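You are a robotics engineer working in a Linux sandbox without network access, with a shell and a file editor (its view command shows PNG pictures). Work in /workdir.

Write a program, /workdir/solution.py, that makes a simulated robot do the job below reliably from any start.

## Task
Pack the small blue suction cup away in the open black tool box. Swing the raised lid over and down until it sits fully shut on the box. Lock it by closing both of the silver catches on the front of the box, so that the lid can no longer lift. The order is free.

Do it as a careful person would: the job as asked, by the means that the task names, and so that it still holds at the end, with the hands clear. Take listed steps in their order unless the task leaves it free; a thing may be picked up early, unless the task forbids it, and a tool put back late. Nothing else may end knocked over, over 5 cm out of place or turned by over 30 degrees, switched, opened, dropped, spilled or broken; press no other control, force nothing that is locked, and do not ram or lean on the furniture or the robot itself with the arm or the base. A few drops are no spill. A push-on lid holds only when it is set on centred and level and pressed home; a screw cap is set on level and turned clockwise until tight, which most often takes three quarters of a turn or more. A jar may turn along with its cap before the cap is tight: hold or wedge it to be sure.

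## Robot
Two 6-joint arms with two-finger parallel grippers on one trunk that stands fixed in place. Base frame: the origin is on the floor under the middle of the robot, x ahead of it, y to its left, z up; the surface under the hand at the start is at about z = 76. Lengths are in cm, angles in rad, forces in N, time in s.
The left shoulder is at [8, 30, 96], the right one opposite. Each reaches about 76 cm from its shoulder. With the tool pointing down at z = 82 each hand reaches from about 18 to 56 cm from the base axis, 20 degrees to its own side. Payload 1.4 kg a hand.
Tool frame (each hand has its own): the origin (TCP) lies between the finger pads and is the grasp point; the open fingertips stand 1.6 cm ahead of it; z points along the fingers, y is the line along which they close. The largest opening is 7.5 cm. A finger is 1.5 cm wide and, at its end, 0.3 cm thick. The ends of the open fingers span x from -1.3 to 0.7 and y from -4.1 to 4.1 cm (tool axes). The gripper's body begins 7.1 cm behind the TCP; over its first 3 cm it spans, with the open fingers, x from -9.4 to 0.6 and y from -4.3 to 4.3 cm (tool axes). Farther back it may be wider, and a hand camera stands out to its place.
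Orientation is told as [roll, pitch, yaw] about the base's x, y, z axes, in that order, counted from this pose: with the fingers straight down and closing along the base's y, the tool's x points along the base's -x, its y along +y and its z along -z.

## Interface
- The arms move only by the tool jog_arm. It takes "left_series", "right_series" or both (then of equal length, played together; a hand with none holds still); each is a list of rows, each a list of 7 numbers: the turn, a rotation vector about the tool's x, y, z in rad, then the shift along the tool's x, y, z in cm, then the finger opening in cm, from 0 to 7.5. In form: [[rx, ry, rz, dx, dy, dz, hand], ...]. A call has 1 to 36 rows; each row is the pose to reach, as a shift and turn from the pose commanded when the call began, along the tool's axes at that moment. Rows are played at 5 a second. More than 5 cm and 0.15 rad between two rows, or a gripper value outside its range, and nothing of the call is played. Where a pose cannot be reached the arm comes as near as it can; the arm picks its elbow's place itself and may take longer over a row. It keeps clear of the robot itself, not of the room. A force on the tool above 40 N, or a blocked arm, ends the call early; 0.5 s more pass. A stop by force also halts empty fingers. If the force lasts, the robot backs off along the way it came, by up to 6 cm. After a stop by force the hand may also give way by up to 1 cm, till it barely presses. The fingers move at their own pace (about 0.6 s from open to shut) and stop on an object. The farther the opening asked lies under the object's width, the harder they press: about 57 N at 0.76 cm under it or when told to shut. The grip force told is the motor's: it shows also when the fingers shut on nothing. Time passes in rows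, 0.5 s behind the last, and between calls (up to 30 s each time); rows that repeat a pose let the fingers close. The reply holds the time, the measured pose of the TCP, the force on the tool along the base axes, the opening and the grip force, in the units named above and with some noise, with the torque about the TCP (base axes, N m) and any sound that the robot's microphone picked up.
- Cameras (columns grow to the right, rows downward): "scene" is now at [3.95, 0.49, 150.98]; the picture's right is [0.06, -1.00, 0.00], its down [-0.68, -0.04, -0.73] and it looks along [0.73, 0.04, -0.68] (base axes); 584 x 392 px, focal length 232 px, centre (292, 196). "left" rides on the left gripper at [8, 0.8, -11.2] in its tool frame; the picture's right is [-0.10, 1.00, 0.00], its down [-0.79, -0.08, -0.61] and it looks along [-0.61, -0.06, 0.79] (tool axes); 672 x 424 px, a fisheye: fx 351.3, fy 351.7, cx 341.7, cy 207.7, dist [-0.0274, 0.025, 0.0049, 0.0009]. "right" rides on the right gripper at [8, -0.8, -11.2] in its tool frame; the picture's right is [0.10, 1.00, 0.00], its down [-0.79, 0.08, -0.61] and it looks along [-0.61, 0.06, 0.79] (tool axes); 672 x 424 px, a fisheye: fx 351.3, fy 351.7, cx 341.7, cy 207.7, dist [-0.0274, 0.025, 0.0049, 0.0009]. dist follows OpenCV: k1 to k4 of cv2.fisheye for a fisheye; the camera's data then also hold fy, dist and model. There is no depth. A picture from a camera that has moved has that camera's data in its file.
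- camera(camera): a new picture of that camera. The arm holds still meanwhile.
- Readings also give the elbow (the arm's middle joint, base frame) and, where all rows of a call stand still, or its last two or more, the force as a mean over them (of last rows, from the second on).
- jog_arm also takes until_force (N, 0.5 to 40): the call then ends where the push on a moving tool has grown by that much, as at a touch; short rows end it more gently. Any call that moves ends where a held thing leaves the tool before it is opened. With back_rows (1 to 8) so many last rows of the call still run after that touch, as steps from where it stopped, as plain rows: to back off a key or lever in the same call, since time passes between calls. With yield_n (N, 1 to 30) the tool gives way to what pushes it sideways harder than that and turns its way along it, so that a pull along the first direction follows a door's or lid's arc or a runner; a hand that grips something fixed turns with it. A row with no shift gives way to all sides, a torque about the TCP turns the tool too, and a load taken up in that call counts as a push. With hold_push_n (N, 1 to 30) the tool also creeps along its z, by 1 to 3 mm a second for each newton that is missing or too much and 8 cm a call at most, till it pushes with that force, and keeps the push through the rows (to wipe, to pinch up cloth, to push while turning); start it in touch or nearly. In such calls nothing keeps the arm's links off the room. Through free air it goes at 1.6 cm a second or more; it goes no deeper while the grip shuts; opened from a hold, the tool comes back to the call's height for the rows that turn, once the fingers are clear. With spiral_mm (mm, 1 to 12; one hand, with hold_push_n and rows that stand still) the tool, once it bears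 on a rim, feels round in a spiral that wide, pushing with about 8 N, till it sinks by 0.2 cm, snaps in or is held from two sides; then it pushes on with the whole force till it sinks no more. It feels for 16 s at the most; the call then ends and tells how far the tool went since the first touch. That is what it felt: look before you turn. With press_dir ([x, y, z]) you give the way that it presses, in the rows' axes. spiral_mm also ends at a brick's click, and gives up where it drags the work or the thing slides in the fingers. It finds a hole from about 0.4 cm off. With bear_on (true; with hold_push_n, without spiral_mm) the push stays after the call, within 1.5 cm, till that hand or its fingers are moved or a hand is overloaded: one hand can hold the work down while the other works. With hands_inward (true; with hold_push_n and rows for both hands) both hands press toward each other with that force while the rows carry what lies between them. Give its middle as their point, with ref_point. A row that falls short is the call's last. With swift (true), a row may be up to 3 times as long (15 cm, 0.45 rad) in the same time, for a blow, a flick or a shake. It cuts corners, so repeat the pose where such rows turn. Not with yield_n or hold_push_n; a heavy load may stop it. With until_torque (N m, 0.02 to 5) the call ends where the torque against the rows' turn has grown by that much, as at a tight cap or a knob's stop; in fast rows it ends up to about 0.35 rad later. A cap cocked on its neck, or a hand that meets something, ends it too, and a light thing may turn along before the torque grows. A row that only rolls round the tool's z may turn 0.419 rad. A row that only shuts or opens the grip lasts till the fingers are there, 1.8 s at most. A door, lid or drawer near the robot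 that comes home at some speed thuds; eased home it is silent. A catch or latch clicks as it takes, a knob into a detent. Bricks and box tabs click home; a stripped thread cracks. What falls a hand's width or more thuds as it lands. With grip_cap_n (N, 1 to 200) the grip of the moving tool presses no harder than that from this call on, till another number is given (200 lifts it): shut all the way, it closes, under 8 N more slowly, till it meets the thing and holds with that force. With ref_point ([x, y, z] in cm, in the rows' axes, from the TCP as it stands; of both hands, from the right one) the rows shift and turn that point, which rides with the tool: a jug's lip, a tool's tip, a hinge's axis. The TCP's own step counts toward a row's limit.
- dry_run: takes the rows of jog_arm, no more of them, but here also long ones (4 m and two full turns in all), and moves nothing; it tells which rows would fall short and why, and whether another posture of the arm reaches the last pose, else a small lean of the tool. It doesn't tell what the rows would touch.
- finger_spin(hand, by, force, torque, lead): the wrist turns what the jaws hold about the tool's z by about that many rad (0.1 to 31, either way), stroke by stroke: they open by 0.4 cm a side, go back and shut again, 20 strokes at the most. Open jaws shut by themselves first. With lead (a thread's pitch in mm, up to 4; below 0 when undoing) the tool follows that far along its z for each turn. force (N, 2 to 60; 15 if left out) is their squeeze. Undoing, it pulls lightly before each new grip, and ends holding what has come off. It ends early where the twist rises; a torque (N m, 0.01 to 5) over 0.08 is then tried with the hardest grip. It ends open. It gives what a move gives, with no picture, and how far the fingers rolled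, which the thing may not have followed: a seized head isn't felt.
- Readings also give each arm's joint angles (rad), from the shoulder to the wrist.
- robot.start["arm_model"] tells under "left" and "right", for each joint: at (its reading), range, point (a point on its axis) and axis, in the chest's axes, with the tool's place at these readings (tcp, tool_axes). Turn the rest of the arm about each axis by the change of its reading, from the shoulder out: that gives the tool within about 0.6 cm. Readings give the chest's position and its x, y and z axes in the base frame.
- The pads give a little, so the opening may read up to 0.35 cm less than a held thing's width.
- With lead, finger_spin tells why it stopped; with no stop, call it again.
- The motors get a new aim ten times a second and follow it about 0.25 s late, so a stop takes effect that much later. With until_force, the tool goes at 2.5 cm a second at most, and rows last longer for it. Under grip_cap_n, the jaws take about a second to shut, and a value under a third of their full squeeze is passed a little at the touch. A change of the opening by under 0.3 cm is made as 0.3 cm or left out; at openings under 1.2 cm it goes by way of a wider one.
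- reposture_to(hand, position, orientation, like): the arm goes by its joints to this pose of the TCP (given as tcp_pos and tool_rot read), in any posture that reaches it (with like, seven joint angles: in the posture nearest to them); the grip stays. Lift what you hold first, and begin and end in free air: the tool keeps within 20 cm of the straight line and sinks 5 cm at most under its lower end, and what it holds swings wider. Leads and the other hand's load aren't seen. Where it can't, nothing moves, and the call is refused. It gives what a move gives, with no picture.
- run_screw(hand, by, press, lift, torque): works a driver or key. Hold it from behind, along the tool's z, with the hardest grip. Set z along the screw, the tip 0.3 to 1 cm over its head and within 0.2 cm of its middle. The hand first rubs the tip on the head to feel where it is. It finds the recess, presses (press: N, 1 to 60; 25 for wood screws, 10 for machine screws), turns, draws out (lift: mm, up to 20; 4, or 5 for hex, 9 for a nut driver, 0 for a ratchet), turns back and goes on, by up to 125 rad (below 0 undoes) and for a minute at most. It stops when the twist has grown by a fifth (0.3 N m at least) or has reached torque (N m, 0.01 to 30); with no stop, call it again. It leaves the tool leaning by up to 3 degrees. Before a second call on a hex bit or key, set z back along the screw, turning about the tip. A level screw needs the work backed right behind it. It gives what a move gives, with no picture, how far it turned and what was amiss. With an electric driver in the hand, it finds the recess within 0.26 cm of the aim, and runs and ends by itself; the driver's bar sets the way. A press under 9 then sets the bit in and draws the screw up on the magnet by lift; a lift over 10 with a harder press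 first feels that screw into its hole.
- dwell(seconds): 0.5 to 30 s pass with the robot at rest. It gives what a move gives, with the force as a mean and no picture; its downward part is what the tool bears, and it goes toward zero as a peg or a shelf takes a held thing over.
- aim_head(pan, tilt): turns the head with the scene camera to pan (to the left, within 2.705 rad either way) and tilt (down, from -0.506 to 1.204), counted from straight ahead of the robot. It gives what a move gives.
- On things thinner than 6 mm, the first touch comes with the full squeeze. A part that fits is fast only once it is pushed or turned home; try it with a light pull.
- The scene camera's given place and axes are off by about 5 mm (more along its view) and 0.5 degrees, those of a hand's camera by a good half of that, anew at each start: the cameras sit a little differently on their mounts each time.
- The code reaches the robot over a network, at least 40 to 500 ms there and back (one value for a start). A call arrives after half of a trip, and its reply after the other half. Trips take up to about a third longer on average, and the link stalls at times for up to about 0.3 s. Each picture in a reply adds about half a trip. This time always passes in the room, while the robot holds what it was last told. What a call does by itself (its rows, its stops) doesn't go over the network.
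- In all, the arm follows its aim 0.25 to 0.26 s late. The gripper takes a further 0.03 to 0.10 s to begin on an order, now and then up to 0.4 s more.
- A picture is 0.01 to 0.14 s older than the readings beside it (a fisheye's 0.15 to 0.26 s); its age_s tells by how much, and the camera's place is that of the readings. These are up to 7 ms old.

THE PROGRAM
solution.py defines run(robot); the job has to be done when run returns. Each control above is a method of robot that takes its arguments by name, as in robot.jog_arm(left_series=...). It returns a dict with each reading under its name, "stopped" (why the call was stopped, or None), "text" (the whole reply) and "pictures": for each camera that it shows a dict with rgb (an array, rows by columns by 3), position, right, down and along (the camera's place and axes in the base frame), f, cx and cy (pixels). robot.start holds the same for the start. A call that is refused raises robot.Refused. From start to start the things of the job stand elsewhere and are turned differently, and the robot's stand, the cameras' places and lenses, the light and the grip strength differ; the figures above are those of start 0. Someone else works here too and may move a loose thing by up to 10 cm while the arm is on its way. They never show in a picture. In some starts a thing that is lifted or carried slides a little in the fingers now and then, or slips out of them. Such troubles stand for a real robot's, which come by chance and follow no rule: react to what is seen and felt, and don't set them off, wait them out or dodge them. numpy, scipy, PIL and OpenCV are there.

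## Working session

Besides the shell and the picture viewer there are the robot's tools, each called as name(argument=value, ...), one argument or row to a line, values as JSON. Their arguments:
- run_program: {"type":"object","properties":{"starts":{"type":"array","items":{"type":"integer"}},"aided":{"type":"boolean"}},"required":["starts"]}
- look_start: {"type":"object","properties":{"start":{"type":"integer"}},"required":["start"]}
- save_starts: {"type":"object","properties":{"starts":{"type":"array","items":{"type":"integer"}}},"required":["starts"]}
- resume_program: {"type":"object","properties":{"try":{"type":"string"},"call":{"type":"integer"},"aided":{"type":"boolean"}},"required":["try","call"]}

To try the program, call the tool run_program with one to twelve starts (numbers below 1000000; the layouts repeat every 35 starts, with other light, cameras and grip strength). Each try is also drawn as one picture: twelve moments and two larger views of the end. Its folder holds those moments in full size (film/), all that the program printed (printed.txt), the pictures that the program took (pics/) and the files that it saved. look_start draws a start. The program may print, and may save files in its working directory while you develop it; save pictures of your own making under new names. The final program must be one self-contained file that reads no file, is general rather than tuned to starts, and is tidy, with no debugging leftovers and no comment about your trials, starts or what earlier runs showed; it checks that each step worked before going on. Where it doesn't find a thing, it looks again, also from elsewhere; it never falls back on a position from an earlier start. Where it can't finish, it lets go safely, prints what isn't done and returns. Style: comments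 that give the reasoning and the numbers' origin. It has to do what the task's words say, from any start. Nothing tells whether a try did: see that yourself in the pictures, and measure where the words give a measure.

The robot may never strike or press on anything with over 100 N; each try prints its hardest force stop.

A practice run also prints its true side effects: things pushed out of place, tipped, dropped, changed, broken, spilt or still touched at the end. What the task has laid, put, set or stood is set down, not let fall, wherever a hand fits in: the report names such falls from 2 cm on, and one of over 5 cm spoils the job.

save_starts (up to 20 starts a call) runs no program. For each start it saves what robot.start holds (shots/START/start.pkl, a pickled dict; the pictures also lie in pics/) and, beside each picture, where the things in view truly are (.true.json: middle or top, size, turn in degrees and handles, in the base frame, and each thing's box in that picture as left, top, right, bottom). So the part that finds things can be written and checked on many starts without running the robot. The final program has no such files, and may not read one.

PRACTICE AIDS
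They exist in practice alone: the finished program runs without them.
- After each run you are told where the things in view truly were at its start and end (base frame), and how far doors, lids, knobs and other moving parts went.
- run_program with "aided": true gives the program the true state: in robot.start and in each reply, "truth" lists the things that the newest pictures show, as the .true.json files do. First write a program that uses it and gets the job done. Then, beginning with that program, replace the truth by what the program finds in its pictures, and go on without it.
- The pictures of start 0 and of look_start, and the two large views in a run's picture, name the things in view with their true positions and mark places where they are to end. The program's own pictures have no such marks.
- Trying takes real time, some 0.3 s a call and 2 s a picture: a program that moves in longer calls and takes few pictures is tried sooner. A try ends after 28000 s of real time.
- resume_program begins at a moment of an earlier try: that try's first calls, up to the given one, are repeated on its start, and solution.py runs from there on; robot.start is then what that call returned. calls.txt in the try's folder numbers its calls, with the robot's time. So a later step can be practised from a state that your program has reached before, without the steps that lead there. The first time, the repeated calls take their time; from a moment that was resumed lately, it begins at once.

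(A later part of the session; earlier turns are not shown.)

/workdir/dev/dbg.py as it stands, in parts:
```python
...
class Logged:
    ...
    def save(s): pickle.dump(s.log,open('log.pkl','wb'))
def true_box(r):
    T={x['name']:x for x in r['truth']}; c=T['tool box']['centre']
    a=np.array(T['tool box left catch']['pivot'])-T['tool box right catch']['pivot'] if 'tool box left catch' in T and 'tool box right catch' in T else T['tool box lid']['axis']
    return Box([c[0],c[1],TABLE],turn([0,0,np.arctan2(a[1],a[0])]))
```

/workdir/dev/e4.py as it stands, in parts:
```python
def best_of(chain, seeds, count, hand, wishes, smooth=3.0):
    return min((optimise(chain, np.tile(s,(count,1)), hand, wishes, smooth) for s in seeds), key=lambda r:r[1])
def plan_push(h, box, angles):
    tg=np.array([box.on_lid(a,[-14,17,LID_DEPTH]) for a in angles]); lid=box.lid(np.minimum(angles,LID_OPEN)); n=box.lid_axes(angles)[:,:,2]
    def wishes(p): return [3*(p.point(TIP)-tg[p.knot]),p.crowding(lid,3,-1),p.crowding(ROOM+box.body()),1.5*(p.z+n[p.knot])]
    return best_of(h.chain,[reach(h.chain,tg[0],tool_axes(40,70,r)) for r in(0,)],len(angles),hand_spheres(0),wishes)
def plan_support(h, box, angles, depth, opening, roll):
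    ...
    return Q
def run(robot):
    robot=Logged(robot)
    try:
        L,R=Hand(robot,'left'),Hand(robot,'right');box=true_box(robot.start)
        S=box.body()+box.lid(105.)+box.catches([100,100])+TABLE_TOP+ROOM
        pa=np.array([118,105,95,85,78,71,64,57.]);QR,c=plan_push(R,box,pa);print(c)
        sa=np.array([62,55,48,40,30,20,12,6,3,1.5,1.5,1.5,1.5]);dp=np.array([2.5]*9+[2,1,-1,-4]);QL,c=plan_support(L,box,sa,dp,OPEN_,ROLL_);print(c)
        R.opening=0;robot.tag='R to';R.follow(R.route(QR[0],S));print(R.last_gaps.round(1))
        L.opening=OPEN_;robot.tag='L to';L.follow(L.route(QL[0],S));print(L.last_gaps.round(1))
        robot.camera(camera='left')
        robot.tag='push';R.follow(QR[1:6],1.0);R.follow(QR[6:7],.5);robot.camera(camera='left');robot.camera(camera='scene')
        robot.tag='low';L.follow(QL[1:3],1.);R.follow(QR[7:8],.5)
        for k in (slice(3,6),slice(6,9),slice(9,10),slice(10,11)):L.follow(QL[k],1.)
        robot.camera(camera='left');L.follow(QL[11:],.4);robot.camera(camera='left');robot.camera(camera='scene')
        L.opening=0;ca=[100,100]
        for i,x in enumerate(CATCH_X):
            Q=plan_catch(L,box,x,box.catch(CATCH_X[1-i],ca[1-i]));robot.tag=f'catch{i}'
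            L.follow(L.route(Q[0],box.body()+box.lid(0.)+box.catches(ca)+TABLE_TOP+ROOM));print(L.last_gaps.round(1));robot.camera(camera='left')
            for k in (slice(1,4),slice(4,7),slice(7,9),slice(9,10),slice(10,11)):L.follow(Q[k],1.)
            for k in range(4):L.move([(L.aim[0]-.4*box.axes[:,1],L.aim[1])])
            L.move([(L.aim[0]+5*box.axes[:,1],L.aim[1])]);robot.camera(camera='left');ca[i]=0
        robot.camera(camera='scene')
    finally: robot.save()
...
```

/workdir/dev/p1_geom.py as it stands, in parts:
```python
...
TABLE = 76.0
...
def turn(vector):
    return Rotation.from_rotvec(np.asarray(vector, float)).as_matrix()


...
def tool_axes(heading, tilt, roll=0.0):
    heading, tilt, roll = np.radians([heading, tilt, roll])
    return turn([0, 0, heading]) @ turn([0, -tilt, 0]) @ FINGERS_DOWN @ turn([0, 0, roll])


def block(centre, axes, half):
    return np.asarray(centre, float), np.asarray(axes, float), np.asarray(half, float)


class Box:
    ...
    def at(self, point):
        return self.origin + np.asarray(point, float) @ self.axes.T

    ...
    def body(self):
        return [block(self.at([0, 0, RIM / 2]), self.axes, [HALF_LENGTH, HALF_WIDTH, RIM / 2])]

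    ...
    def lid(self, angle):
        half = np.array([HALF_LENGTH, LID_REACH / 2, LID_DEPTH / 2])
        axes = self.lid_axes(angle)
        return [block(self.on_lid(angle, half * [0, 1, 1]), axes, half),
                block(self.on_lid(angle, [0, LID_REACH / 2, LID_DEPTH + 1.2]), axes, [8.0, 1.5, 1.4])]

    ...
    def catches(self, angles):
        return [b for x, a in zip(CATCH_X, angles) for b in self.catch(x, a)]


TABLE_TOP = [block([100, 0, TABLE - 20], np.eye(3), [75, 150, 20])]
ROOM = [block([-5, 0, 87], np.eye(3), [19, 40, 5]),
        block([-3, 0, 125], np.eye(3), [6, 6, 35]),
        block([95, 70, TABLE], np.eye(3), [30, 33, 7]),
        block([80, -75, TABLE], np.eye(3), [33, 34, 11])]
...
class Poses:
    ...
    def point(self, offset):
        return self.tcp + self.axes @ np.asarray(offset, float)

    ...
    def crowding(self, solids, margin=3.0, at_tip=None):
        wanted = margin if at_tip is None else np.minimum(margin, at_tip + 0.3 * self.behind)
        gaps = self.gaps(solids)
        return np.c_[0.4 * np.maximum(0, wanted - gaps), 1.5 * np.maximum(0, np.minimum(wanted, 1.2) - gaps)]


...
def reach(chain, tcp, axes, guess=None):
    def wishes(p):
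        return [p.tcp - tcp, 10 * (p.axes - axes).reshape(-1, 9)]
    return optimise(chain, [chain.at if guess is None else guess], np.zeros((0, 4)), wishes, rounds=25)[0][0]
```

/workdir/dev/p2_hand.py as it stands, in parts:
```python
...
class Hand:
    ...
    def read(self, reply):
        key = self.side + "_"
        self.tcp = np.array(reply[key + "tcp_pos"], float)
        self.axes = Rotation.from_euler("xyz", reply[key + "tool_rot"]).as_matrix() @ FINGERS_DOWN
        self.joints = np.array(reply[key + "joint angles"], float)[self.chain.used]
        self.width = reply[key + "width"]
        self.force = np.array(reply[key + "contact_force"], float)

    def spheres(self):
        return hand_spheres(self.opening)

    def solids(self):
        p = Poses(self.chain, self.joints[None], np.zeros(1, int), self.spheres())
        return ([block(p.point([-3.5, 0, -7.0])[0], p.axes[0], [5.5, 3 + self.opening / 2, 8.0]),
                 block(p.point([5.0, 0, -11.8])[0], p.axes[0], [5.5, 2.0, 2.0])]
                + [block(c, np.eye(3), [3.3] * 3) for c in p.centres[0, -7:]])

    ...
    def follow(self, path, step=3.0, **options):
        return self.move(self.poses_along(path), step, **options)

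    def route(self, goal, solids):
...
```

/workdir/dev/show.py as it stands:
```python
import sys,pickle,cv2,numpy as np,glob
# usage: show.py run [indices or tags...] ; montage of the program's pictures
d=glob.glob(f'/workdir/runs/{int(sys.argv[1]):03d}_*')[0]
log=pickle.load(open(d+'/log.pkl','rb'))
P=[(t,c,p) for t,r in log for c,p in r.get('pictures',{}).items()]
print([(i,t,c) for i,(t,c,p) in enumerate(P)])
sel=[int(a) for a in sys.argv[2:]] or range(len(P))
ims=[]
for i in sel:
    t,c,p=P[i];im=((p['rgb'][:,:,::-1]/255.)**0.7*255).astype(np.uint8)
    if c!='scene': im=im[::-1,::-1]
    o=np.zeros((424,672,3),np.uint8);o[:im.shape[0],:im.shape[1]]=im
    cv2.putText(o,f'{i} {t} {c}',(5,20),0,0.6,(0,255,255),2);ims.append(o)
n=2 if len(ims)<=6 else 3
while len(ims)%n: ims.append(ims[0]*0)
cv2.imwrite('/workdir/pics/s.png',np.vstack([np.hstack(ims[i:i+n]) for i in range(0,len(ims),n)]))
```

```bash
cd /workdir/dev; cat ../runs/008*/printed.txt | cut -c1-230 | head -32; python3 show.py 8 3 5 6 7 8 9 10 11 12
```

```text
3.910501893848714
3.393555521946864
1 R to 3.6 r14 [44.94, -28.13, 101.37] F[-4.5, 4.2, -2.6] w0.0 [58.5, -2.9, 82.1] [56.0, 18.9, 78.1] 105.0 100.0 100.0  
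[3.8 3.9 4.  4.  4.  4.  4.  4.  4.1 4.3 4.7 4.3 3.9 3.5]
2 L to 9.8 l28 [54.55, -5.74, 109.02] F[2.0, -1.7, 0.3] w7.5 [58.5, -2.9, 82.1] [56.0, 18.9, 78.1] 105.0 100.0 100.0  
[11.3 10.3  8.7  7.4  6.3  5.9  6.4  6.2  6.3  7.9  9.8 12.  13.1 11. ]
4 push 14.4 r19 [44.85, -15.14, 106.59] F[0.4, 0.0, -0.1] w0.0 [58.5, -2.9, 82.2] [56.0, 18.9, 78.1] 70.4 100.0 100.0  
5 push 16.1 r5 [44.66, -12.9, 106.78] F[-5.7, -0.7, -3.4] w0.0 [58.5, -2.9, 82.2] [56.0, 18.9, 78.1] 63.5 100.0 100.0  
8 low 18.4 l7 [57.34, -1.65, 107.5] F[2.0, -0.8, 3.7] w7.5 [58.5, -2.9, 82.2] [56.0, 18.9, 78.1] 52.8 100.0 100.0  
9 low 20.0 r5 [44.83, -10.67, 106.49] F[1.0, -0.6, -0.2] w0.0 [58.5, -2.9, 82.2] [56.0, 18.9, 78.1] 52.8 100.0 100.0  
10 low 24.3 l18 [62.2, 4.73, 97.67] F[1.4, -1.3, 0.7] w7.5 [58.8, -3.3, 82.2] [56.0, 18.9, 78.1] 16.5 100.0 100.0  
11 low 26.9 l10 [61.46, 6.01, 93.29] F[-4.3, -0.6, 2.8] w7.5 [58.8, -3.3, 82.2] [56.0, 18.9, 78.1] 2.6 100.0 100.0  
12 low 27.9 l2 [61.06, 6.45, 93.2] F[1.4, -2.6, 0.1] w7.5 [58.8, -3.3, 82.2] [56.0, 18.9, 78.1] 2.1 100.0 100.0  
13 low 28.9 l2 [60.46, 7.26, 92.95] F[-1.4, -3.3, 2.1] w7.5 [58.7, -3.2, 82.2] [56.0, 18.9, 78.1] 1.6 100.0 100.0  
15 low 32.6 l14 [60.41, 13.0, 92.47] F[3.5, -0.1, -2.3] w7.5 [58.4, -1.6, 82.2] [56.0, 18.9, 78.1] -0.0 100.0 100.0  ['heard: thud']
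catch cost 6.5 z [[0.36, -0.93, -0.06], [0.28, -0.96, 0.01]] x [[-0.93, -0.36, -0.02], [-0.96, -0.28, -0.02]] gaps [1.1 2.3 2.9 3.4 4.1 5.1 6.2 7.1 7.4 6.6 5.7]
18 catch0 41.0 l36 [53.17, 15.81, 87.63] F[0.8, -0.3, 0.9] w0.0 [58.4, -1.6, 82.2] [56.0, 18.9, 78.1] -0.0 100.0 100.0  
19 catch0 42.9 l6 [46.76, 12.43, 81.29] F[0.4, 0.9, 3.7] w0.0 [58.4, -1.6, 82.2] [56.0, 18.9, 78.1] -0.0 100.0 100.0  
[4.4 4.8 5.2 5.6 5.3 4.4 4.  3.8 3.8 3.7 3.6 3.6 3.4 1.3]
21 catch0 44.5 l4 [46.17, 11.86, 83.47] F[1.1, -0.2, -4.5] w0.0 [58.4, -1.6, 82.2] [56.0, 18.9, 78.1] -0.0 100.0 100.0  
22 catch0 45.7 l3 [46.11, 12.21, 86.09] F[3.9, 0.0, -7.1] w0.0 [58.4, -1.6, 82.2] [56.0, 18.9, 78.1] -0.0 73.0 100.0  
23 catch0 46.9 l2 [46.14, 11.48, 87.48] F[0.9, 1.1, -4.4] w0.0 [58.4, -1.6, 82.2] [56.0, 18.9, 78.1] -0.0 28.0 100.0  
24 catch0 47.7 l1 [46.18, 10.92, 88.33] F[-2.1, 0.9, -0.4] w0.0 [58.4, -1.6, 82.2] [56.0, 18.9, 78.1] -0.0 0.1 100.0  ['heard: click']
25 catch0 48.6 l1 [46.2, 10.42, 88.72] F[-0.6, 3.3, -3.4] w0.0 [58.4, -1.7, 82.2] [56.0, 18.9, 78.1] -0.0 -0.0 100.0  
26 catch0 49.4 l1 [46.33, 10.12, 88.78] F[-1.3, 4.4, -1.4] w0.0 [58.4, -1.9, 82.2] [56.0, 18.9, 78.1] -0.0 -0.0 100.0  
27 catch0 50.3 l1 [46.39, 9.8, 88.84] F[-2.1, 3.9, -1.6] w0.0 [58.4, -2.1, 82.2] [56.0, 18.9, 78.1] -0.0 -0.0 100.0  
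28 catch0 51.1 l1 [46.4, 9.37, 88.88] F[-1.2, 3.4, -1.4] w0.0 [58.4, -2.4, 82.2] [56.0, 18.9, 78.1] -0.0 -0.0 100.0  
29 catch0 51.9 l1 [46.38, 8.93, 88.89] F[-4.0, 5.4, 0.5] w0.0 [58.4, -2.6, 82.2] [56.0, 18.9, 78.1] -0.0 -0.0 100.0  
30 catch0 53.0 l2 [46.31, 13.11, 88.96] F[1.8, -0.2, -1.8] w0.0 [58.4, -2.6, 82.2] [56.0, 18.9, 78.1] -0.0 0.0 100.0  
catch cost 7.0 z [[0.48, -0.88, -0.03], [0.42, -0.9, 0.07]] x [[-0.88, -0.47, -0.09], [-0.89, -0.43, -0.14]] gaps [0.9 2.  2.7 3.4 4.1 4.9 5.7 6.4 7.  6.7 5.8]
32 catch1 59.6 l28 [68.53, 14.51, 82.11] F[-13.4, 2.1, 4.9] w0.0 [58.4, -2.6, 82.2] [56.0, 18.8, 78.2] -0.0 0.0 100.0  
[3.9 4.6 4.7 4.6 4.5 4.4 4.3 4.2 4.1 3.7 2.9 2.  1.9 1.2]
[(0, 'start', 'scene'), (1, 'start', 'right'), (2, 'start', 'left'), (3, 'L to', 'left'), (4, 'push', 'left'), (5, 'push', 'scene'), (6, 'low', 'left'), (7, 'low', 'left'), (8, 'low', 'scene'), (9, 'catch0', 'left'), (10, 'catch0', 'left'), (11, 'catch1', 'left'), (12, 'catch1', 'left'), (13, 'catch1', 'scene')]
```

View /workdir/pics/s.png

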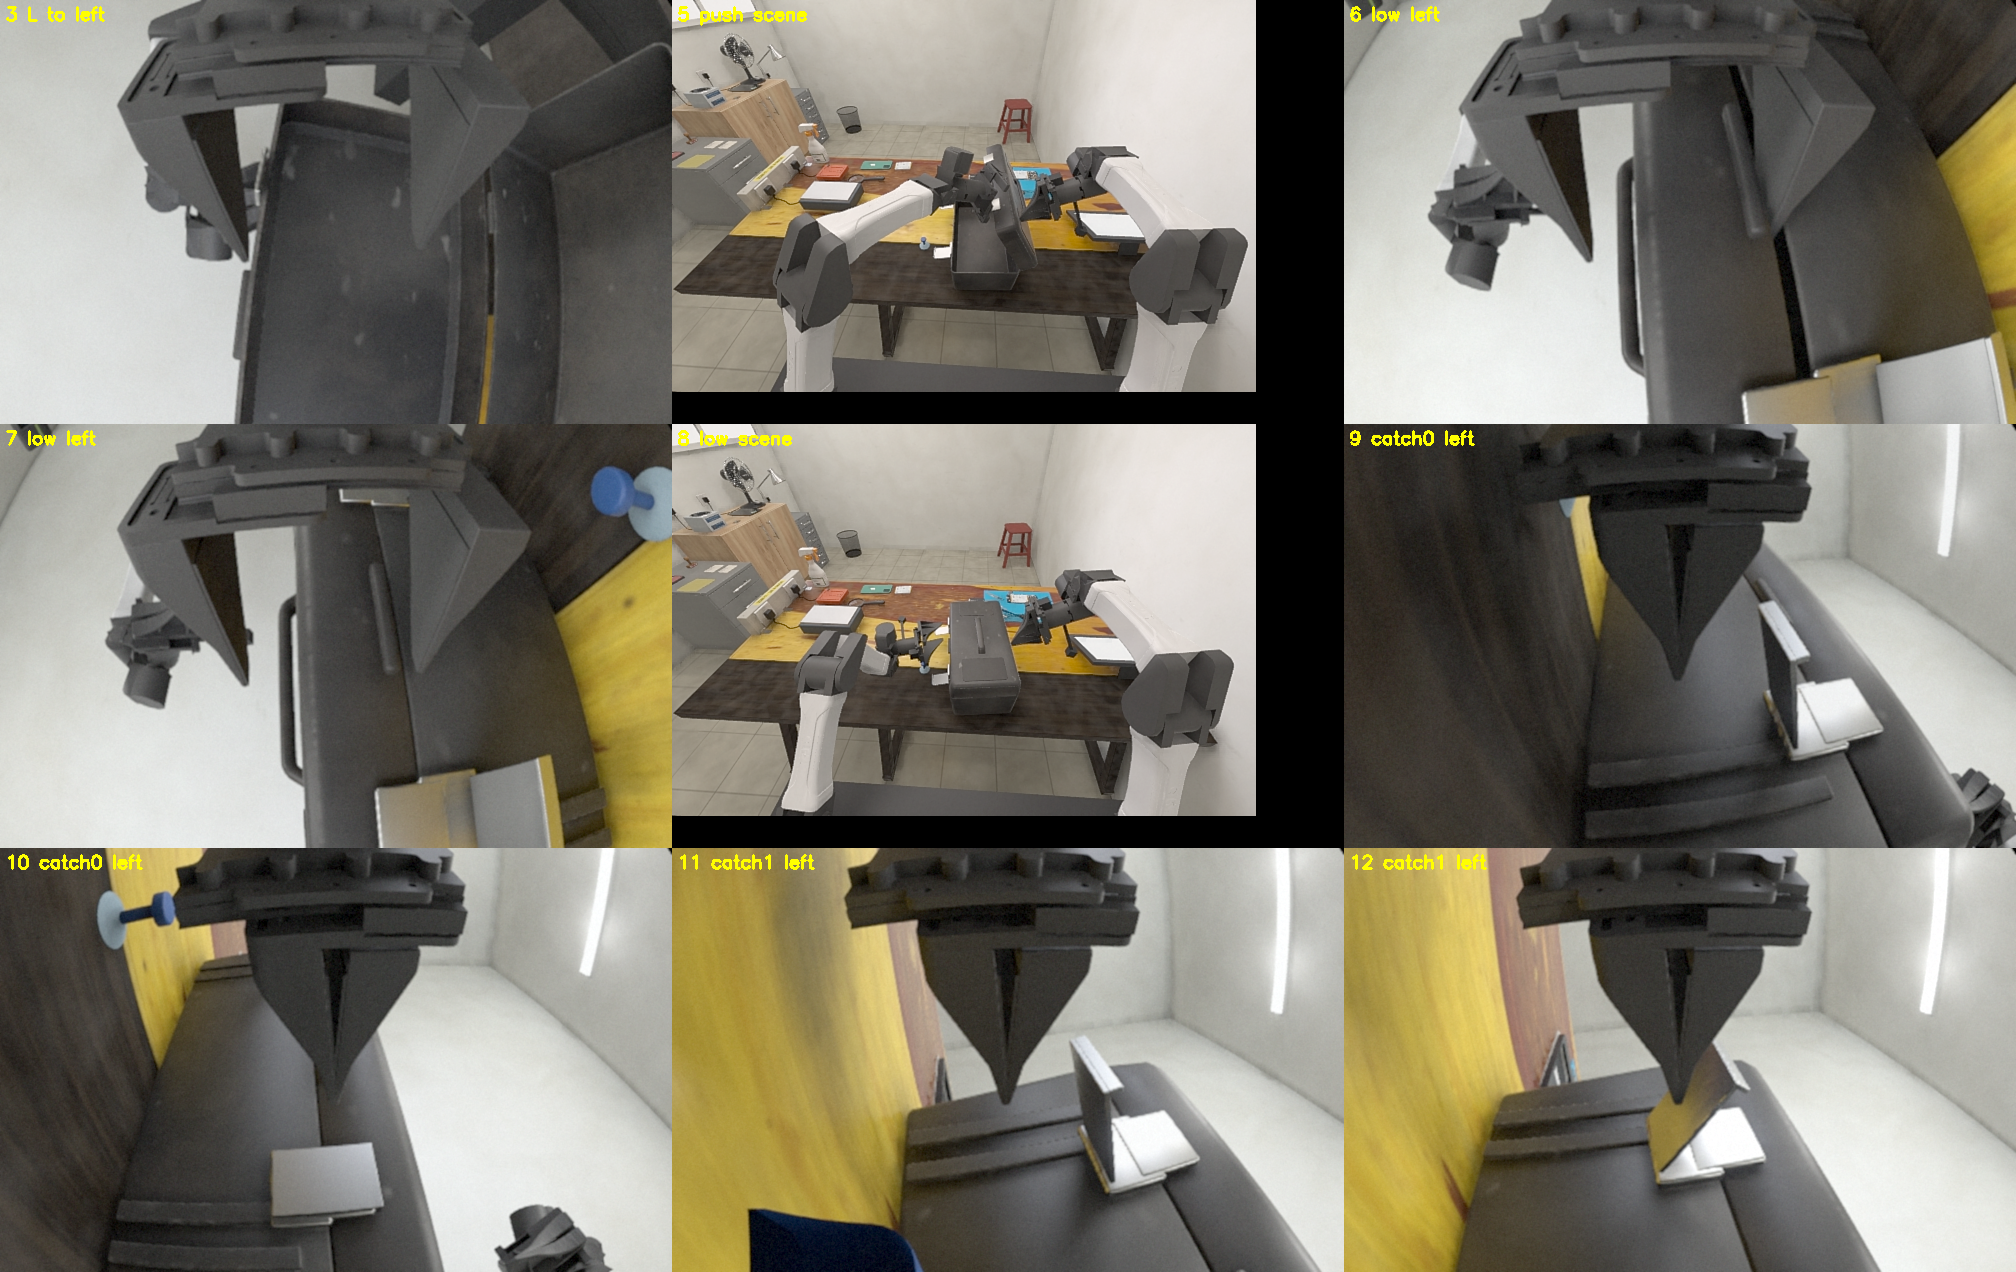

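```bash
cd /workdir/dev; python3 - <<'E'
s=open('e4.py').read()
s=s[:s.index('def run(robot)')]
open('e4lib.py','w').write(s)
E
cat > e5.py <<'E'
def view(robot,h,S,target,axes,inhand,tag):
    def wishes(p): return [p.point(inhand)-target,6*(p.axes-axes).reshape(-1,9),p.crowding(S,4)]
    Q,c=best_of(h.chain,[reach(h.chain,target-axes@inhand,axes)],1,h.spheres(),wishes)
    robot.tag=tag;h.follow(h.route(Q[0],S));robot.dwell(seconds=.5);robot.camera(camera=h.side)
def run(robot):
    robot=Logged(robot);robot.verbose=False
    try:
        L,R=Hand(robot,'left'),Hand(robot,'right');box=true_box(robot.start);cup=[t for t in robot.start['truth'] if t['name']=='suction cup'][0]['centre']
        C=[block(cup,np.eye(3),[2,2,2.2])]
        S=box.body()+box.lid(105.)+box.catches([100,100])+TABLE_TOP+ROOM+C
        robot.aim_head(pan=0.,tilt=.85);robot.camera(camera='scene')
        for (x,hd,ti,ro,ih,op) in((-8,-60,20,0,[-6,0,13],7.5),(0,-45,40,0,[-4,0,17],7.5),(8,-50,45,0,[-4,0,12],7.5),(-11,-70,65,-90,[0,0,10],0),(11,-60,65,-90,[0,0,10],0),(0,-70,65,90,[-3,0,14],7.5),(-11,-20,20,0,[-3,0,9],7.5)):
            L.opening=op;view(robot,L,S,box.at([x,12,10]),tool_axes(hd,ti,ro),np.array(ih,float),'open')
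        pa=np.array([118,105,95,85,78,71,64,57.]);QR,c=plan_push(R,box,pa)
        sa=np.array([62,55,48,40,30,20,12,6,3,1.5,1.5,1.5,1.5]);dp=np.array([2.5]*9+[2,1,-1,-4]);QL,c=plan_support(L,box,sa,dp,OPEN_,ROLL_)
        R.opening=0;robot.tag='R to';R.follow(R.route(QR[0],S))
        L.opening=OPEN_;robot.tag='L to';L.follow(L.route(QL[0],S+R.solids()))
        robot.camera(camera='left');robot.verbose=True
        robot.tag='push';R.follow(QR[1:6],1.0);R.follow(QR[6:7],.5);robot.camera(camera='left');robot.camera(camera='scene')
        robot.tag='low';L.follow(QL[1:3],1.);R.follow(QR[7:8],.5)
        L.follow(QL[3:11],1.)
        robot.camera(camera='left');L.follow(QL[11:],.4);robot.camera(camera='scene');box=true_box(robot.dwell(seconds=.5));robot.verbose=False
        S=box.body()+box.lid(0.)+box.catches([100,100])+TABLE_TOP+ROOM+C+R.solids()
        for (x,hd,ti,ro,ih,op) in((-11,-70,75,-90,[0,0,10],0),(0,-75,75,-90,[-3,0,16],0),(11,-60,75,-90,[0,0,10],0),(11,-60,60,0,[-2,0,12],0),(-11,-80,50,0,[-2,0,10],0),(0,-70,75,90,[-3,0,14],0)):
            L.opening=op;view(robot,L,S,box.at([x,12,11]),tool_axes(hd,ti,ro),np.array(ih,float),'shut')
    finally: robot.save()
OPEN_,ROLL_=0,-90
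E
cat p1_geom.py p2_hand.py dbg.py e4lib.py e5.py > ../solution.py
```

```text
(no output)
```

run_program(
  starts=[0,5,10,13,19,33],
  aided=true,
)

```text
start 0: the program ran to its end; ended at 107 s after 56 calls; force stops 0; side effects: none; picture: runs/009_start0/film.png
truly, at the start (base frame, cm): suction cup middle [56.0, 18.9, 78.1], turned -9.0 degrees; tool box middle [58.5, -2.9, 82.1], turned -178.0 degrees; tool box lid middle [59.2, -20.3, 97.9], turned to 105.0 degrees (shut 0.0, open 105.0); tool box left catch middle [69.1, 11.4, 85.4], turned to 100.0 degrees (shut 0.0, open 100.0); tool box right catch middle [46.7, 10.5, 85.4], turned to 100.0 degrees (shut 0.0, open 100.0); picture frame strut middle [57.5, -57.6, 79.8], turned to 0.0 degrees (shut -88.0, open 0.0); picture frame middle [65.3, -57.6, 81.8], turned 90.0 degrees
truly, at the end (base frame, cm): suction cup middle [56.0, 18.9, 78.1], turned -9.0 degrees; tool box middle [58.4, -2.4, 82.2], turned -177.0 degrees; tool box lid middle [58.3, -2.1, 92.6], turned to -0.0 degrees (shut 0.0, open 105.0); tool box left catch middle [68.7, 12.1, 85.4], turned to 100.0 degrees (shut 0.0, open 100.0); tool box right catch middle [46.3, 10.7, 85.4], turned to 100.0 degrees (shut 0.0, open 100.0)
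truly, parts that move: tool box lid turns from 0 (shut) to 105 (open) degrees: 105 at the start, -0 to 105 on the way, -0 at the end; tool box left catch turns from 0 (shut) to 100 (open) degrees: 100 at the start, 100 to 100 on the way, 100 at the end; tool box right catch turns from 0 (shut) to 100 (open) degrees: 100 at the start, 100 to 100 on the way, 100 at the end; picture frame strut turns from -88 (shut) to 0 (open) degrees: 0 at the start, 0 to 0 on the way, 0 at the end; screwdriver swivel cap turns from 0 (shut) to 360 (open) degrees: -0 at the start, -0 to -0 on the way, -0 at the end
28 push 55.1 r19 [44.95, -15.17, 106.72] F[1.6, -1.4, 0.7] w0.0 [58.5, -2.9, 82.2] [56.0, 18.9, 78.1] 70.7 100.0 100.0  
29 push 56.8 r5 [44.69, -13.23, 106.72] F[-5.2, -0.8, -2.5] w0.0 [58.5, -2.9, 82.2] [56.0, 18.9, 78.1] 64.6 100.0 100.0  
32 low 59.3 l8 [57.1, -0.52, 103.6] F[4.4, -0.5, 1.2] w0.0 [58.5, -2.9, 82.2] [56.0, 18.9, 78.1] 50.1 100.0 100.0  
33 low 61.0 r5 [44.63, -10.73, 106.5] F[-3.3, 0.4, -0.9] w0.0 [58.5, -2.9, 82.2] [56.0, 18.9, 78.1] 50.1 100.0 100.0  
34 low 67.8 l31 [60.88, 7.85, 88.96] F[-5.5, -1.7, 1.6] w0.0 [58.5, -2.9, 82.2] [56.0, 18.9, 78.1] 2.6 100.0 100.0  
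36 low 71.2 l13 [60.02, 13.03, 88.47] F[2.1, 0.3, -1.5] w0.0 [58.4, -2.4, 82.2] [56.0, 18.9, 78.1] -0.0 100.0 100.0  
38 low dwell [58.4, -2.4, 82.2] [56.0, 18.9, 78.1] -0.0 100.0 100.0

start 5: the program ran to its end; ended at 104 s after 56 calls; force stops 0; side effects: none; picture: runs/009_start5/film.png
truly, at the start (base frame, cm): suction cup middle [42.5, 24.8, 78.1], turned 174.0 degrees; tool box middle [57.0, -5.0, 82.1], turned -180.0 degrees; tool box lid middle [57.0, -22.4, 97.9], turned to 105.0 degrees (shut 0.0, open 105.0); tool box left catch middle [68.2, 8.8, 85.4], turned to 100.0 degrees (shut 0.0, open 100.0); tool box right catch middle [45.8, 8.8, 85.4], turned to 100.0 degrees (shut 0.0, open 100.0); picture frame strut middle [57.5, -67.6, 79.8], turned to 0.0 degrees (shut -88.0, open 0.0)
truly, at the end (base frame, cm): suction cup middle [42.5, 24.8, 78.1], turned 174.0 degrees; tool box middle [57.0, -4.9, 82.2], turned -180.0 degrees; tool box lid middle [57.0, -4.5, 92.6], turned to -0.0 degrees (shut 0.0, open 105.0); tool box left catch middle [68.2, 9.0, 85.4], turned to 100.0 degrees (shut 0.0, open 100.0); tool box right catch middle [45.8, 8.9, 85.4], turned to 100.0 degrees (shut 0.0, open 100.0); warming plate middle [78.5, 55.0, 79.4], turned 90.0 degrees
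truly, parts that move: tool box lid turns from 0 (shut) to 105 (open) degrees: 105 at the start, -0 to 105 on the way, -0 at the end; tool box left catch turns from 0 (shut) to 100 (open) degrees: 100 at the start, 100 to 100 on the way, 100 at the end; tool box right catch turns from 0 (shut) to 100 (open) degrees: 100 at the start, 100 to 100 on the way, 100 at the end; picture frame strut turns from -88 (shut) to 0 (open) degrees: 0 at the start, 0 to 0 on the way, 0 at the end
28 push 53.9 r19 [42.84, -16.57, 107.02] F[-0.5, -1.3, 0.5] w0.0 [57.0, -5.0, 82.2] [42.5, 24.8, 78.1] 71.1 100.0 100.0  
29 push 55.5 r5 [43.05, -14.92, 106.76] F[-5.0, -1.0, -1.8] w0.0 [57.0, -5.0, 82.2] [42.5, 24.8, 78.1] 65.8 100.0 100.0  
32 low 57.8 l8 [55.77, -2.57, 103.8] F[2.5, -0.5, 1.4] w0.0 [57.0, -5.0, 82.2] [42.5, 24.8, 78.1] 52.9 100.0 100.0  
33 low 59.4 r5 [42.93, -12.22, 106.4] F[-8.4, 1.9, -3.1] w0.0 [57.0, -5.0, 82.2] [42.5, 24.8, 78.1] 52.9 100.0 100.0  
34 low 66.0 l30 [58.97, 5.78, 88.59] F[3.1, -1.0, -1.3] w0.0 [57.0, -5.0, 82.2] [42.5, 24.8, 78.1] 2.8 100.0 100.0  
36 low 69.4 l14 [59.12, 10.76, 88.37] F[5.5, -1.1, -2.1] w0.0 [57.0, -4.9, 82.2] [42.5, 24.8, 78.1] -0.0 100.0 100.0  ['heard: thud']
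38 low dwell [57.0, -4.9, 82.2] [42.5, 24.8, 78.1] -0.0 100.0 100.0

start 10: the program ran to its end; ended at 108 s after 56 calls; force stops 0; side effects: none; picture: runs/009_start10/film.png
truly, at the start (base frame, cm): suction cup middle [40.3, 10.4, 78.1], turned 146.0 degrees; tool box middle [49.1, -13.5, 82.1], turned 176.0 degrees; tool box lid middle [48.0, -30.9, 97.9], turned to 105.0 degrees (shut 0.0, open 105.0); tool box left catch middle [61.2, -0.4, 85.4], turned to 100.0 degrees (shut 0.0, open 100.0); tool box right catch middle [38.8, 1.0, 85.4], turned to 100.0 degrees (shut 0.0, open 100.0); picture frame strut middle [52.5, -67.6, 79.8], turned to 0.0 degrees (shut -88.0, open 0.0); picture frame middle [60.3, -67.6, 81.8], turned 90.0 degrees; warming plate middle [73.5, 55.0, 79.4], turned 90.0 degrees
truly, at the end (base frame, cm): suction cup middle [40.3, 10.4, 78.1], turned 146.0 degrees; tool box middle [49.1, -13.4, 82.2], turned 176.0 degrees; tool box lid middle [49.1, -13.1, 92.6], turned to -0.0 degrees (shut 0.0, open 105.0); tool box left catch middle [61.2, -0.3, 85.4], turned to 100.0 degrees (shut 0.0, open 100.0); tool box right catch middle [38.8, 1.1, 85.4], turned to 100.0 degrees (shut 0.0, open 100.0)
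truly, parts that move: tool box lid turns from 0 (shut) to 105 (open) degrees: 105 at the start, -0 to 105 on the way, -0 at the end; tool box left catch turns from 0 (shut) to 100 (open) degrees: 100 at the start, 100 to 100 on the way, 100 at the end; tool box right catch turns from 0 (shut) to 100 (open) degrees: 100 at the start, 100 to 100 on the way, 100 at the end; picture frame strut turns from -88 (shut) to 0 (open) degrees: 0 at the start, 0 to 0 on the way, 0 at the end; screwdriver swivel cap turns from 0 (shut) to 360 (open) degrees: -0 at the start, -0 to -0 on the way, -0 at the end
28 push 58.8 r20 [33.96, -24.15, 106.91] F[-3.1, 2.9, -2.3] w0.0 [49.1, -13.5, 82.2] [40.3, 10.4, 78.1] 69.2 100.0 100.0  
29 push 60.5 r5 [34.31, -22.5, 106.85] F[-1.0, -5.8, 1.8] w0.0 [49.1, -13.5, 82.2] [40.3, 10.4, 78.1] 64.2 100.0 100.0  
32 low 63.1 l8 [47.85, -10.94, 103.78] F[-0.8, 0.0, 1.0] w0.0 [49.1, -13.5, 82.2] [40.3, 10.4, 78.1] 52.9 100.0 100.0  
33 low 64.7 r5 [34.29, -19.85, 106.31] F[-2.3, 0.2, 0.0] w0.0 [49.1, -13.5, 82.2] [40.3, 10.4, 78.1] 52.9 100.0 100.0  
34 low 71.1 l29 [51.44, -3.03, 88.45] F[-0.3, -1.6, -0.3] w0.0 [49.1, -13.5, 82.2] [40.3, 10.4, 78.1] 2.7 100.0 100.0  
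36 low 74.8 l14 [52.41, 1.99, 88.63] F[2.0, -0.8, -2.1] w0.0 [49.1, -13.4, 82.2] [40.3, 10.4, 78.1] -0.0 100.0 100.0  
38 low dwell [49.1, -13.4, 82.2] [40.3, 10.4, 78.1] -0.0 100.0 100.0

start 13: the program ran to its end; ended at 126 s after 56 calls; force stops 0; side effects: none; picture: runs/009_start13/film.png
truly, at the start (base frame, cm): suction cup middle [44.1, 22.4, 78.1], turned -19.0 degrees; tool box middle [52.0, -5.0, 82.1], turned -180.0 degrees; tool box lid middle [52.0, -22.4, 97.9], turned to 105.0 degrees (shut 0.0, open 105.0); tool box left catch middle [63.2, 8.8, 85.4], turned to 100.0 degrees (shut 0.0, open 100.0); tool box right catch middle [40.8, 8.8, 85.4], turned to 100.0 degrees (shut 0.0, open 100.0); picture frame strut middle [52.5, -67.6, 79.8], turned to 0.0 degrees (shut -88.0, open 0.0); warming plate middle [73.5, 55.0, 79.4], turned 90.0 degrees; picture frame middle [60.3, -67.6, 81.8], turned 90.0 degrees
truly, at the end (base frame, cm): suction cup middle [44.1, 22.4, 78.1], turned -19.0 degrees; tool box middle [51.9, -4.9, 82.2], turned -180.0 degrees; tool box lid middle [51.9, -4.5, 92.6], turned to -0.0 degrees (shut 0.0, open 105.0); tool box left catch middle [63.0, 9.1, 85.4], turned to 100.0 degrees (shut 0.0, open 100.0); tool box right catch middle [40.6, 8.9, 85.4], turned to 100.0 degrees (shut 0.0, open 100.0); warming plate middle [73.5, 55.0, 79.4], turned 90.0 degrees
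truly, parts that move: tool box lid turns from 0 (shut) to 105 (open) degrees: 105 at the start, -0 to 105 on the way, -0 at the end; tool box left catch turns from 0 (shut) to 100 (open) degrees: 100 at the start, 100 to 100 on the way, 100 at the end; tool box right catch turns from 0 (shut) to 100 (open) degrees: 100 at the start, 100 to 100 on the way, 100 at the end; picture frame strut turns from -88 (shut) to 0 (open) degrees: 0 at the start, 0 to 0 on the way, 0 at the end
28 push 64.8 r19 [37.8, -16.61, 106.61] F[-4.3, 2.2, -3.1] w0.0 [52.0, -5.0, 82.2] [44.1, 22.4, 78.1] 72.3 100.0 100.0  
29 push 66.7 r5 [37.89, -14.38, 106.66] F[-3.3, 0.9, -1.3] w0.0 [52.0, -5.0, 82.2] [44.1, 22.4, 78.1] 64.6 100.0 100.0  
32 low 70.3 l8 [50.96, -2.59, 103.57] F[-2.2, 1.4, -0.2] w0.0 [52.0, -5.0, 82.2] [44.1, 22.4, 78.1] 50.9 100.0 100.0  
33 low 72.2 r5 [37.93, -12.29, 106.2] F[-3.6, 0.8, -1.8] w0.0 [52.0, -5.0, 82.2] [44.1, 22.4, 78.1] 50.8 100.0 100.0  
34 low 79.3 l31 [53.55, 5.55, 88.45] F[2.9, -1.5, 0.7] w0.0 [51.9, -4.9, 82.2] [44.1, 22.4, 78.1] 1.8 100.0 100.0  
36 low 83.6 l14 [54.13, 10.74, 88.46] F[3.4, -0.3, -3.3] w0.0 [51.9, -4.9, 82.2] [44.1, 22.4, 78.1] -0.0 100.0 100.0  ['heard: thud']
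38 low dwell [51.9, -4.9, 82.2] [44.1, 22.4, 78.1] -0.0 100.0 100.0

start 19: the program ran to its end; ended at 134 s after 56 calls; force stops 0; side effects: none; picture: runs/009_start19/film.png
truly, at the start (base frame, cm): suction cup middle [41.4, 19.6, 78.1], turned 133.0 degrees; tool box middle [62.4, -4.9, 82.2], turned -180.0 degrees; tool box lid middle [62.5, -22.3, 97.9], turned to 105.0 degrees (shut 0.0, open 105.0); tool box left catch middle [73.4, 9.1, 85.4], turned to 100.0 degrees (shut 0.0, open 100.0); tool box right catch middle [51.0, 8.9, 85.4], turned to 100.0 degrees (shut 0.0, open 100.0); picture frame strut middle [62.5, -67.6, 79.8], turned to 0.0 degrees (shut -88.0, open 0.0)
truly, at the end (base frame, cm): suction cup middle [41.4, 19.6, 78.1], turned 133.0 degrees; tool box middle [62.2, -4.3, 82.2], turned -178.0 degrees; tool box lid middle [62.2, -3.9, 92.6], turned to -0.0 degrees (shut 0.0, open 105.0); tool box left catch middle [73.0, 9.9, 85.4], turned to 100.0 degrees (shut 0.0, open 100.0); tool box right catch middle [50.6, 9.2, 85.4], turned to 100.0 degrees (shut 0.0, open 100.0); warming plate middle [83.5, 55.0, 79.4], turned 90.0 degrees
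truly, parts that move: tool box lid turns from 0 (shut) to 105 (open) degrees: 105 at the start, -0 to 105 on the way, -0 at the end; tool box left catch turns from 0 (shut) to 100 (open) degrees: 100 at the start, 100 to 100 on the way, 100 at the end; tool box right catch turns from 0 (shut) to 100 (open) degrees: 100 at the start, 100 to 100 on the way, 100 at the end; picture frame strut turns from -88 (shut) to 0 (open) degrees: 0 at the start, 0 to 0 on the way, 0 at the end
28 push 71.5 r19 [48.28, -16.59, 106.81] F[-4.9, 0.6, -4.6] w0.0 [62.4, -4.8, 82.2] [41.4, 19.6, 78.1] 70.5 100.0 100.0  
29 push 73.5 r5 [48.26, -14.69, 106.68] F[-3.3, -1.9, -0.9] w0.0 [62.4, -4.8, 82.2] [41.4, 19.6, 78.1] 64.5 100.0 100.0  
32 low 77.1 l7 [60.93, -2.3, 103.5] F[0.2, 0.0, 0.1] w0.0 [62.4, -4.8, 82.2] [41.4, 19.6, 78.1] 49.7 100.0 100.0  
33 low 79.0 r5 [48.3, -12.23, 106.36] F[-7.9, 1.3, -3.1] w0.0 [62.4, -4.8, 82.2] [41.4, 19.6, 78.1] 49.5 100.0 100.0  
34 low 85.9 l30 [64.82, 5.88, 89.25] F[5.5, -2.0, 0.0] w0.0 [62.3, -4.8, 82.2] [41.4, 19.6, 78.1] 2.8 100.0 100.0  
36 low 90.4 l14 [64.64, 11.01, 88.79] F[3.8, 0.9, -0.3] w0.0 [62.2, -4.3, 82.2] [41.4, 19.6, 78.1] -0.0 100.0 100.0  
38 low dwell [62.2, -4.3, 82.2] [41.4, 19.6, 78.1] -0.0 100.0 100.0

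start 33: the program ran to its end; ended at 121 s after 56 calls; force stops 0; side effects: none; picture: runs/009_start33/film.png
truly, at the start (base frame, cm): suction cup middle [49.3, 28.6, 78.1], turned 166.0 degrees; tool box middle [58.4, -5.7, 82.1], turned 176.0 degrees; tool box lid middle [57.1, -23.1, 97.9], turned to 105.0 degrees (shut 0.0, open 105.0); tool box left catch middle [70.6, 7.3, 85.4], turned to 100.0 degrees (shut 0.0, open 100.0); tool box right catch middle [48.3, 8.9, 85.4], turned to 100.0 degrees (shut 0.0, open 100.0); picture frame strut middle [57.5, -67.6, 79.8], turned to 0.0 degrees (shut -88.0, open 0.0)
truly, at the end (base frame, cm): suction cup middle [49.3, 28.6, 78.1], turned 166.0 degrees; tool box middle [58.4, -5.3, 82.2], turned 176.0 degrees; tool box lid middle [58.4, -4.9, 92.6], turned to -0.0 degrees (shut 0.0, open 105.0); tool box left catch middle [70.5, 7.8, 85.4], turned to 100.0 degrees (shut 0.0, open 100.0); tool box right catch middle [48.1, 9.3, 85.4], turned to 100.0 degrees (shut 0.0, open 100.0); warming plate middle [78.5, 55.0, 79.4], turned 90.0 degrees
truly, parts that move: tool box lid turns from 0 (shut) to 105 (open) degrees: 105 at the start, -0 to 105 on the way, -0 at the end; tool box left catch turns from 0 (shut) to 100 (open) degrees: 100 at the start, 100 to 100 on the way, 100 at the end; tool box right catch turns from 0 (shut) to 100 (open) degrees: 100 at the start, 100 to 100 on the way, 100 at the end; picture frame strut turns from -88 (shut) to 0 (open) degrees: 0 at the start, 0 to 0 on the way, 0 at the end
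28 push 64.0 r19 [43.44, -16.24, 106.7] F[-0.9, -1.5, -1.3] w0.0 [58.4, -5.7, 82.2] [49.3, 28.6, 78.1] 71.0 100.0 100.0  
29 push 65.8 r5 [43.46, -14.23, 106.81] F[-5.0, -0.9, -2.4] w0.0 [58.4, -5.7, 82.2] [49.3, 28.6, 78.1] 64.9 100.0 100.0  
32 low 68.9 l7 [57.19, -2.9, 103.42] F[-6.7, 2.3, -0.7] w0.0 [58.4, -5.7, 82.2] [49.3, 28.6, 78.1] 49.7 100.0 100.0  
33 low 70.8 r5 [43.8, -11.88, 106.45] F[1.3, -2.4, 1.2] w0.0 [58.4, -5.7, 82.2] [49.3, 28.6, 78.1] 49.7 100.0 100.0  
34 low 77.2 l28 [60.78, 4.96, 89.07] F[4.5, -2.4, 0.6] w0.0 [58.4, -5.7, 82.2] [49.3, 28.6, 78.1] 2.8 100.0 100.0  
36 low 81.3 l14 [61.39, 10.26, 88.31] F[5.6, 0.4, -4.1] w0.0 [58.4, -5.3, 82.2] [49.3, 28.6, 78.1] -0.0 100.0 100.0  
38 low dwell [58.4, -5.3, 82.2] [49.3, 28.6, 78.1] -0.0 100.0 100.0
```

```bash
cd /workdir/dev; cat > data.py <<'E'
import pickle,glob,numpy as np
def load(d):
    log=pickle.load(open(d+'/log.pkl','rb'));out=[];T={};last=None
    for tag,r in log:
        if 'left_tcp_pos' in r:last=r
        if 'truth' in r:T=dict(T,**{x['name']:x for x in r['truth']})
        for c,p in r.get('pictures',{}).items():out.append(dict(tag=tag,cam=c,pic=p,T=T,read=last,start=log[0][1]))
    return out
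def tbox(T):
    c=T['tool box']['centre'];a=np.array(T['tool box left catch']['pivot'])-T['tool box right catch']['pivot']
    return Box([c[0],c[1],TABLE],turn([0,0,np.arctan2(a[1],a[0])]))
def state(T): return T['tool box lid']['now'],(T['tool box right catch']['now'],T['tool box left catch']['now'])
def gam(im,g=.6): return ((im[:,:,::-1]/255.)**g*255).astype(np.uint8)
def sheet(ims,n,name='s'):
    h=max(i.shape[0] for i in ims);w=max(i.shape[1] for i in ims);O=[]
    for i in ims:
        o=np.zeros((h,w,3),np.uint8);o[:i.shape[0],:i.shape[1]]=i;O.append(o)
    while len(O)%n:O.append(O[0]*0)
    cv2.imwrite(f'/workdir/pics/{name}.png',np.vstack([np.hstack(O[i:i+n]) for i in range(0,len(O),n)]))
E
cat > p3_cam.py <<'E'


class View:
    def __init__(self, picture):
        self.rgb = picture["rgb"]
        self.position = np.array(picture["position"], float)
        self.axes = Rotation.from_matrix(np.array([picture[k] for k in ("right", "down", "along")]).T).as_matrix()
        self.focal = np.array([picture["f"], picture.get("fy", picture["f"])])
        self.centre = np.array([picture["cx"], picture["cy"]])
        self.dist = np.array(picture["dist"]) if picture.get("model") == "fisheye" else None

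    def bend(self, angle):
        return angle * (1 + sum(k * angle ** (2 * i + 2) for i, k in enumerate(self.dist)))

    def pixels(self, points):
        local = (np.asarray(points, float) - self.position) @ self.axes
        if self.dist is None:
            return self.centre + self.focal * local[..., :2] / np.maximum(local[..., 2:], 1e-3)
        off = np.linalg.norm(local[..., :2], axis=-1, keepdims=True) + 1e-9
        return self.centre + self.focal * local[..., :2] / off * self.bend(np.arctan2(off, local[..., 2:]))

    def rays(self, pixels):
        flat = (np.asarray(pixels, float) - self.centre) / self.focal
        off = np.linalg.norm(flat, axis=-1, keepdims=True) + 1e-9
        table = np.linspace(0, 1.5, 300)
        angle = np.arctan(off) if self.dist is None else np.interp(off, self.bend(table), table)
        return np.concatenate([flat / off * np.sin(angle), np.cos(angle)], -1) @ self.axes.T

    def at_height(self, pixels, z):
        rays = self.rays(pixels)
        return self.position + rays * (z - self.position[2]) / np.minimum(rays[..., 2:], -1e-6)
E
cat > v3.py <<'E'
for f in('p1_geom','p3_cam','data'):exec(open(f+'.py').read())
D=load('/workdir/runs/009_start0');print([(i,d['tag'],d['cam']) for i,d in enumerate(D)])
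sheet([cv2.putText(gam(D[i]['pic']['rgb'],.7)[::-1,::-1].copy(),str(i),(5,20),0,.7,(0,255,255),2) for i in(4,5,6,7,8,9,16,17,18,19,20,21)],3)
E
python3 v3.py
```

```text
[(0, 'start', 'scene'), (1, 'start', 'right'), (2, 'start', 'left'), (3, '', 'scene'), (4, 'open', 'left'), (5, 'open', 'left'), (6, 'open', 'left'), (7, 'open', 'left'), (8, 'open', 'left'), (9, 'open', 'left'), (10, 'open', 'left'), (11, 'L to', 'left'), (12, 'push', 'left'), (13, 'push', 'scene'), (14, 'low', 'left'), (15, 'low', 'scene'), (16, 'shut', 'left'), (17, 'shut', 'left'), (18, 'shut', 'left'), (19, 'shut', 'left'), (20, 'shut', 'left'), (21, 'shut', 'left')]
```

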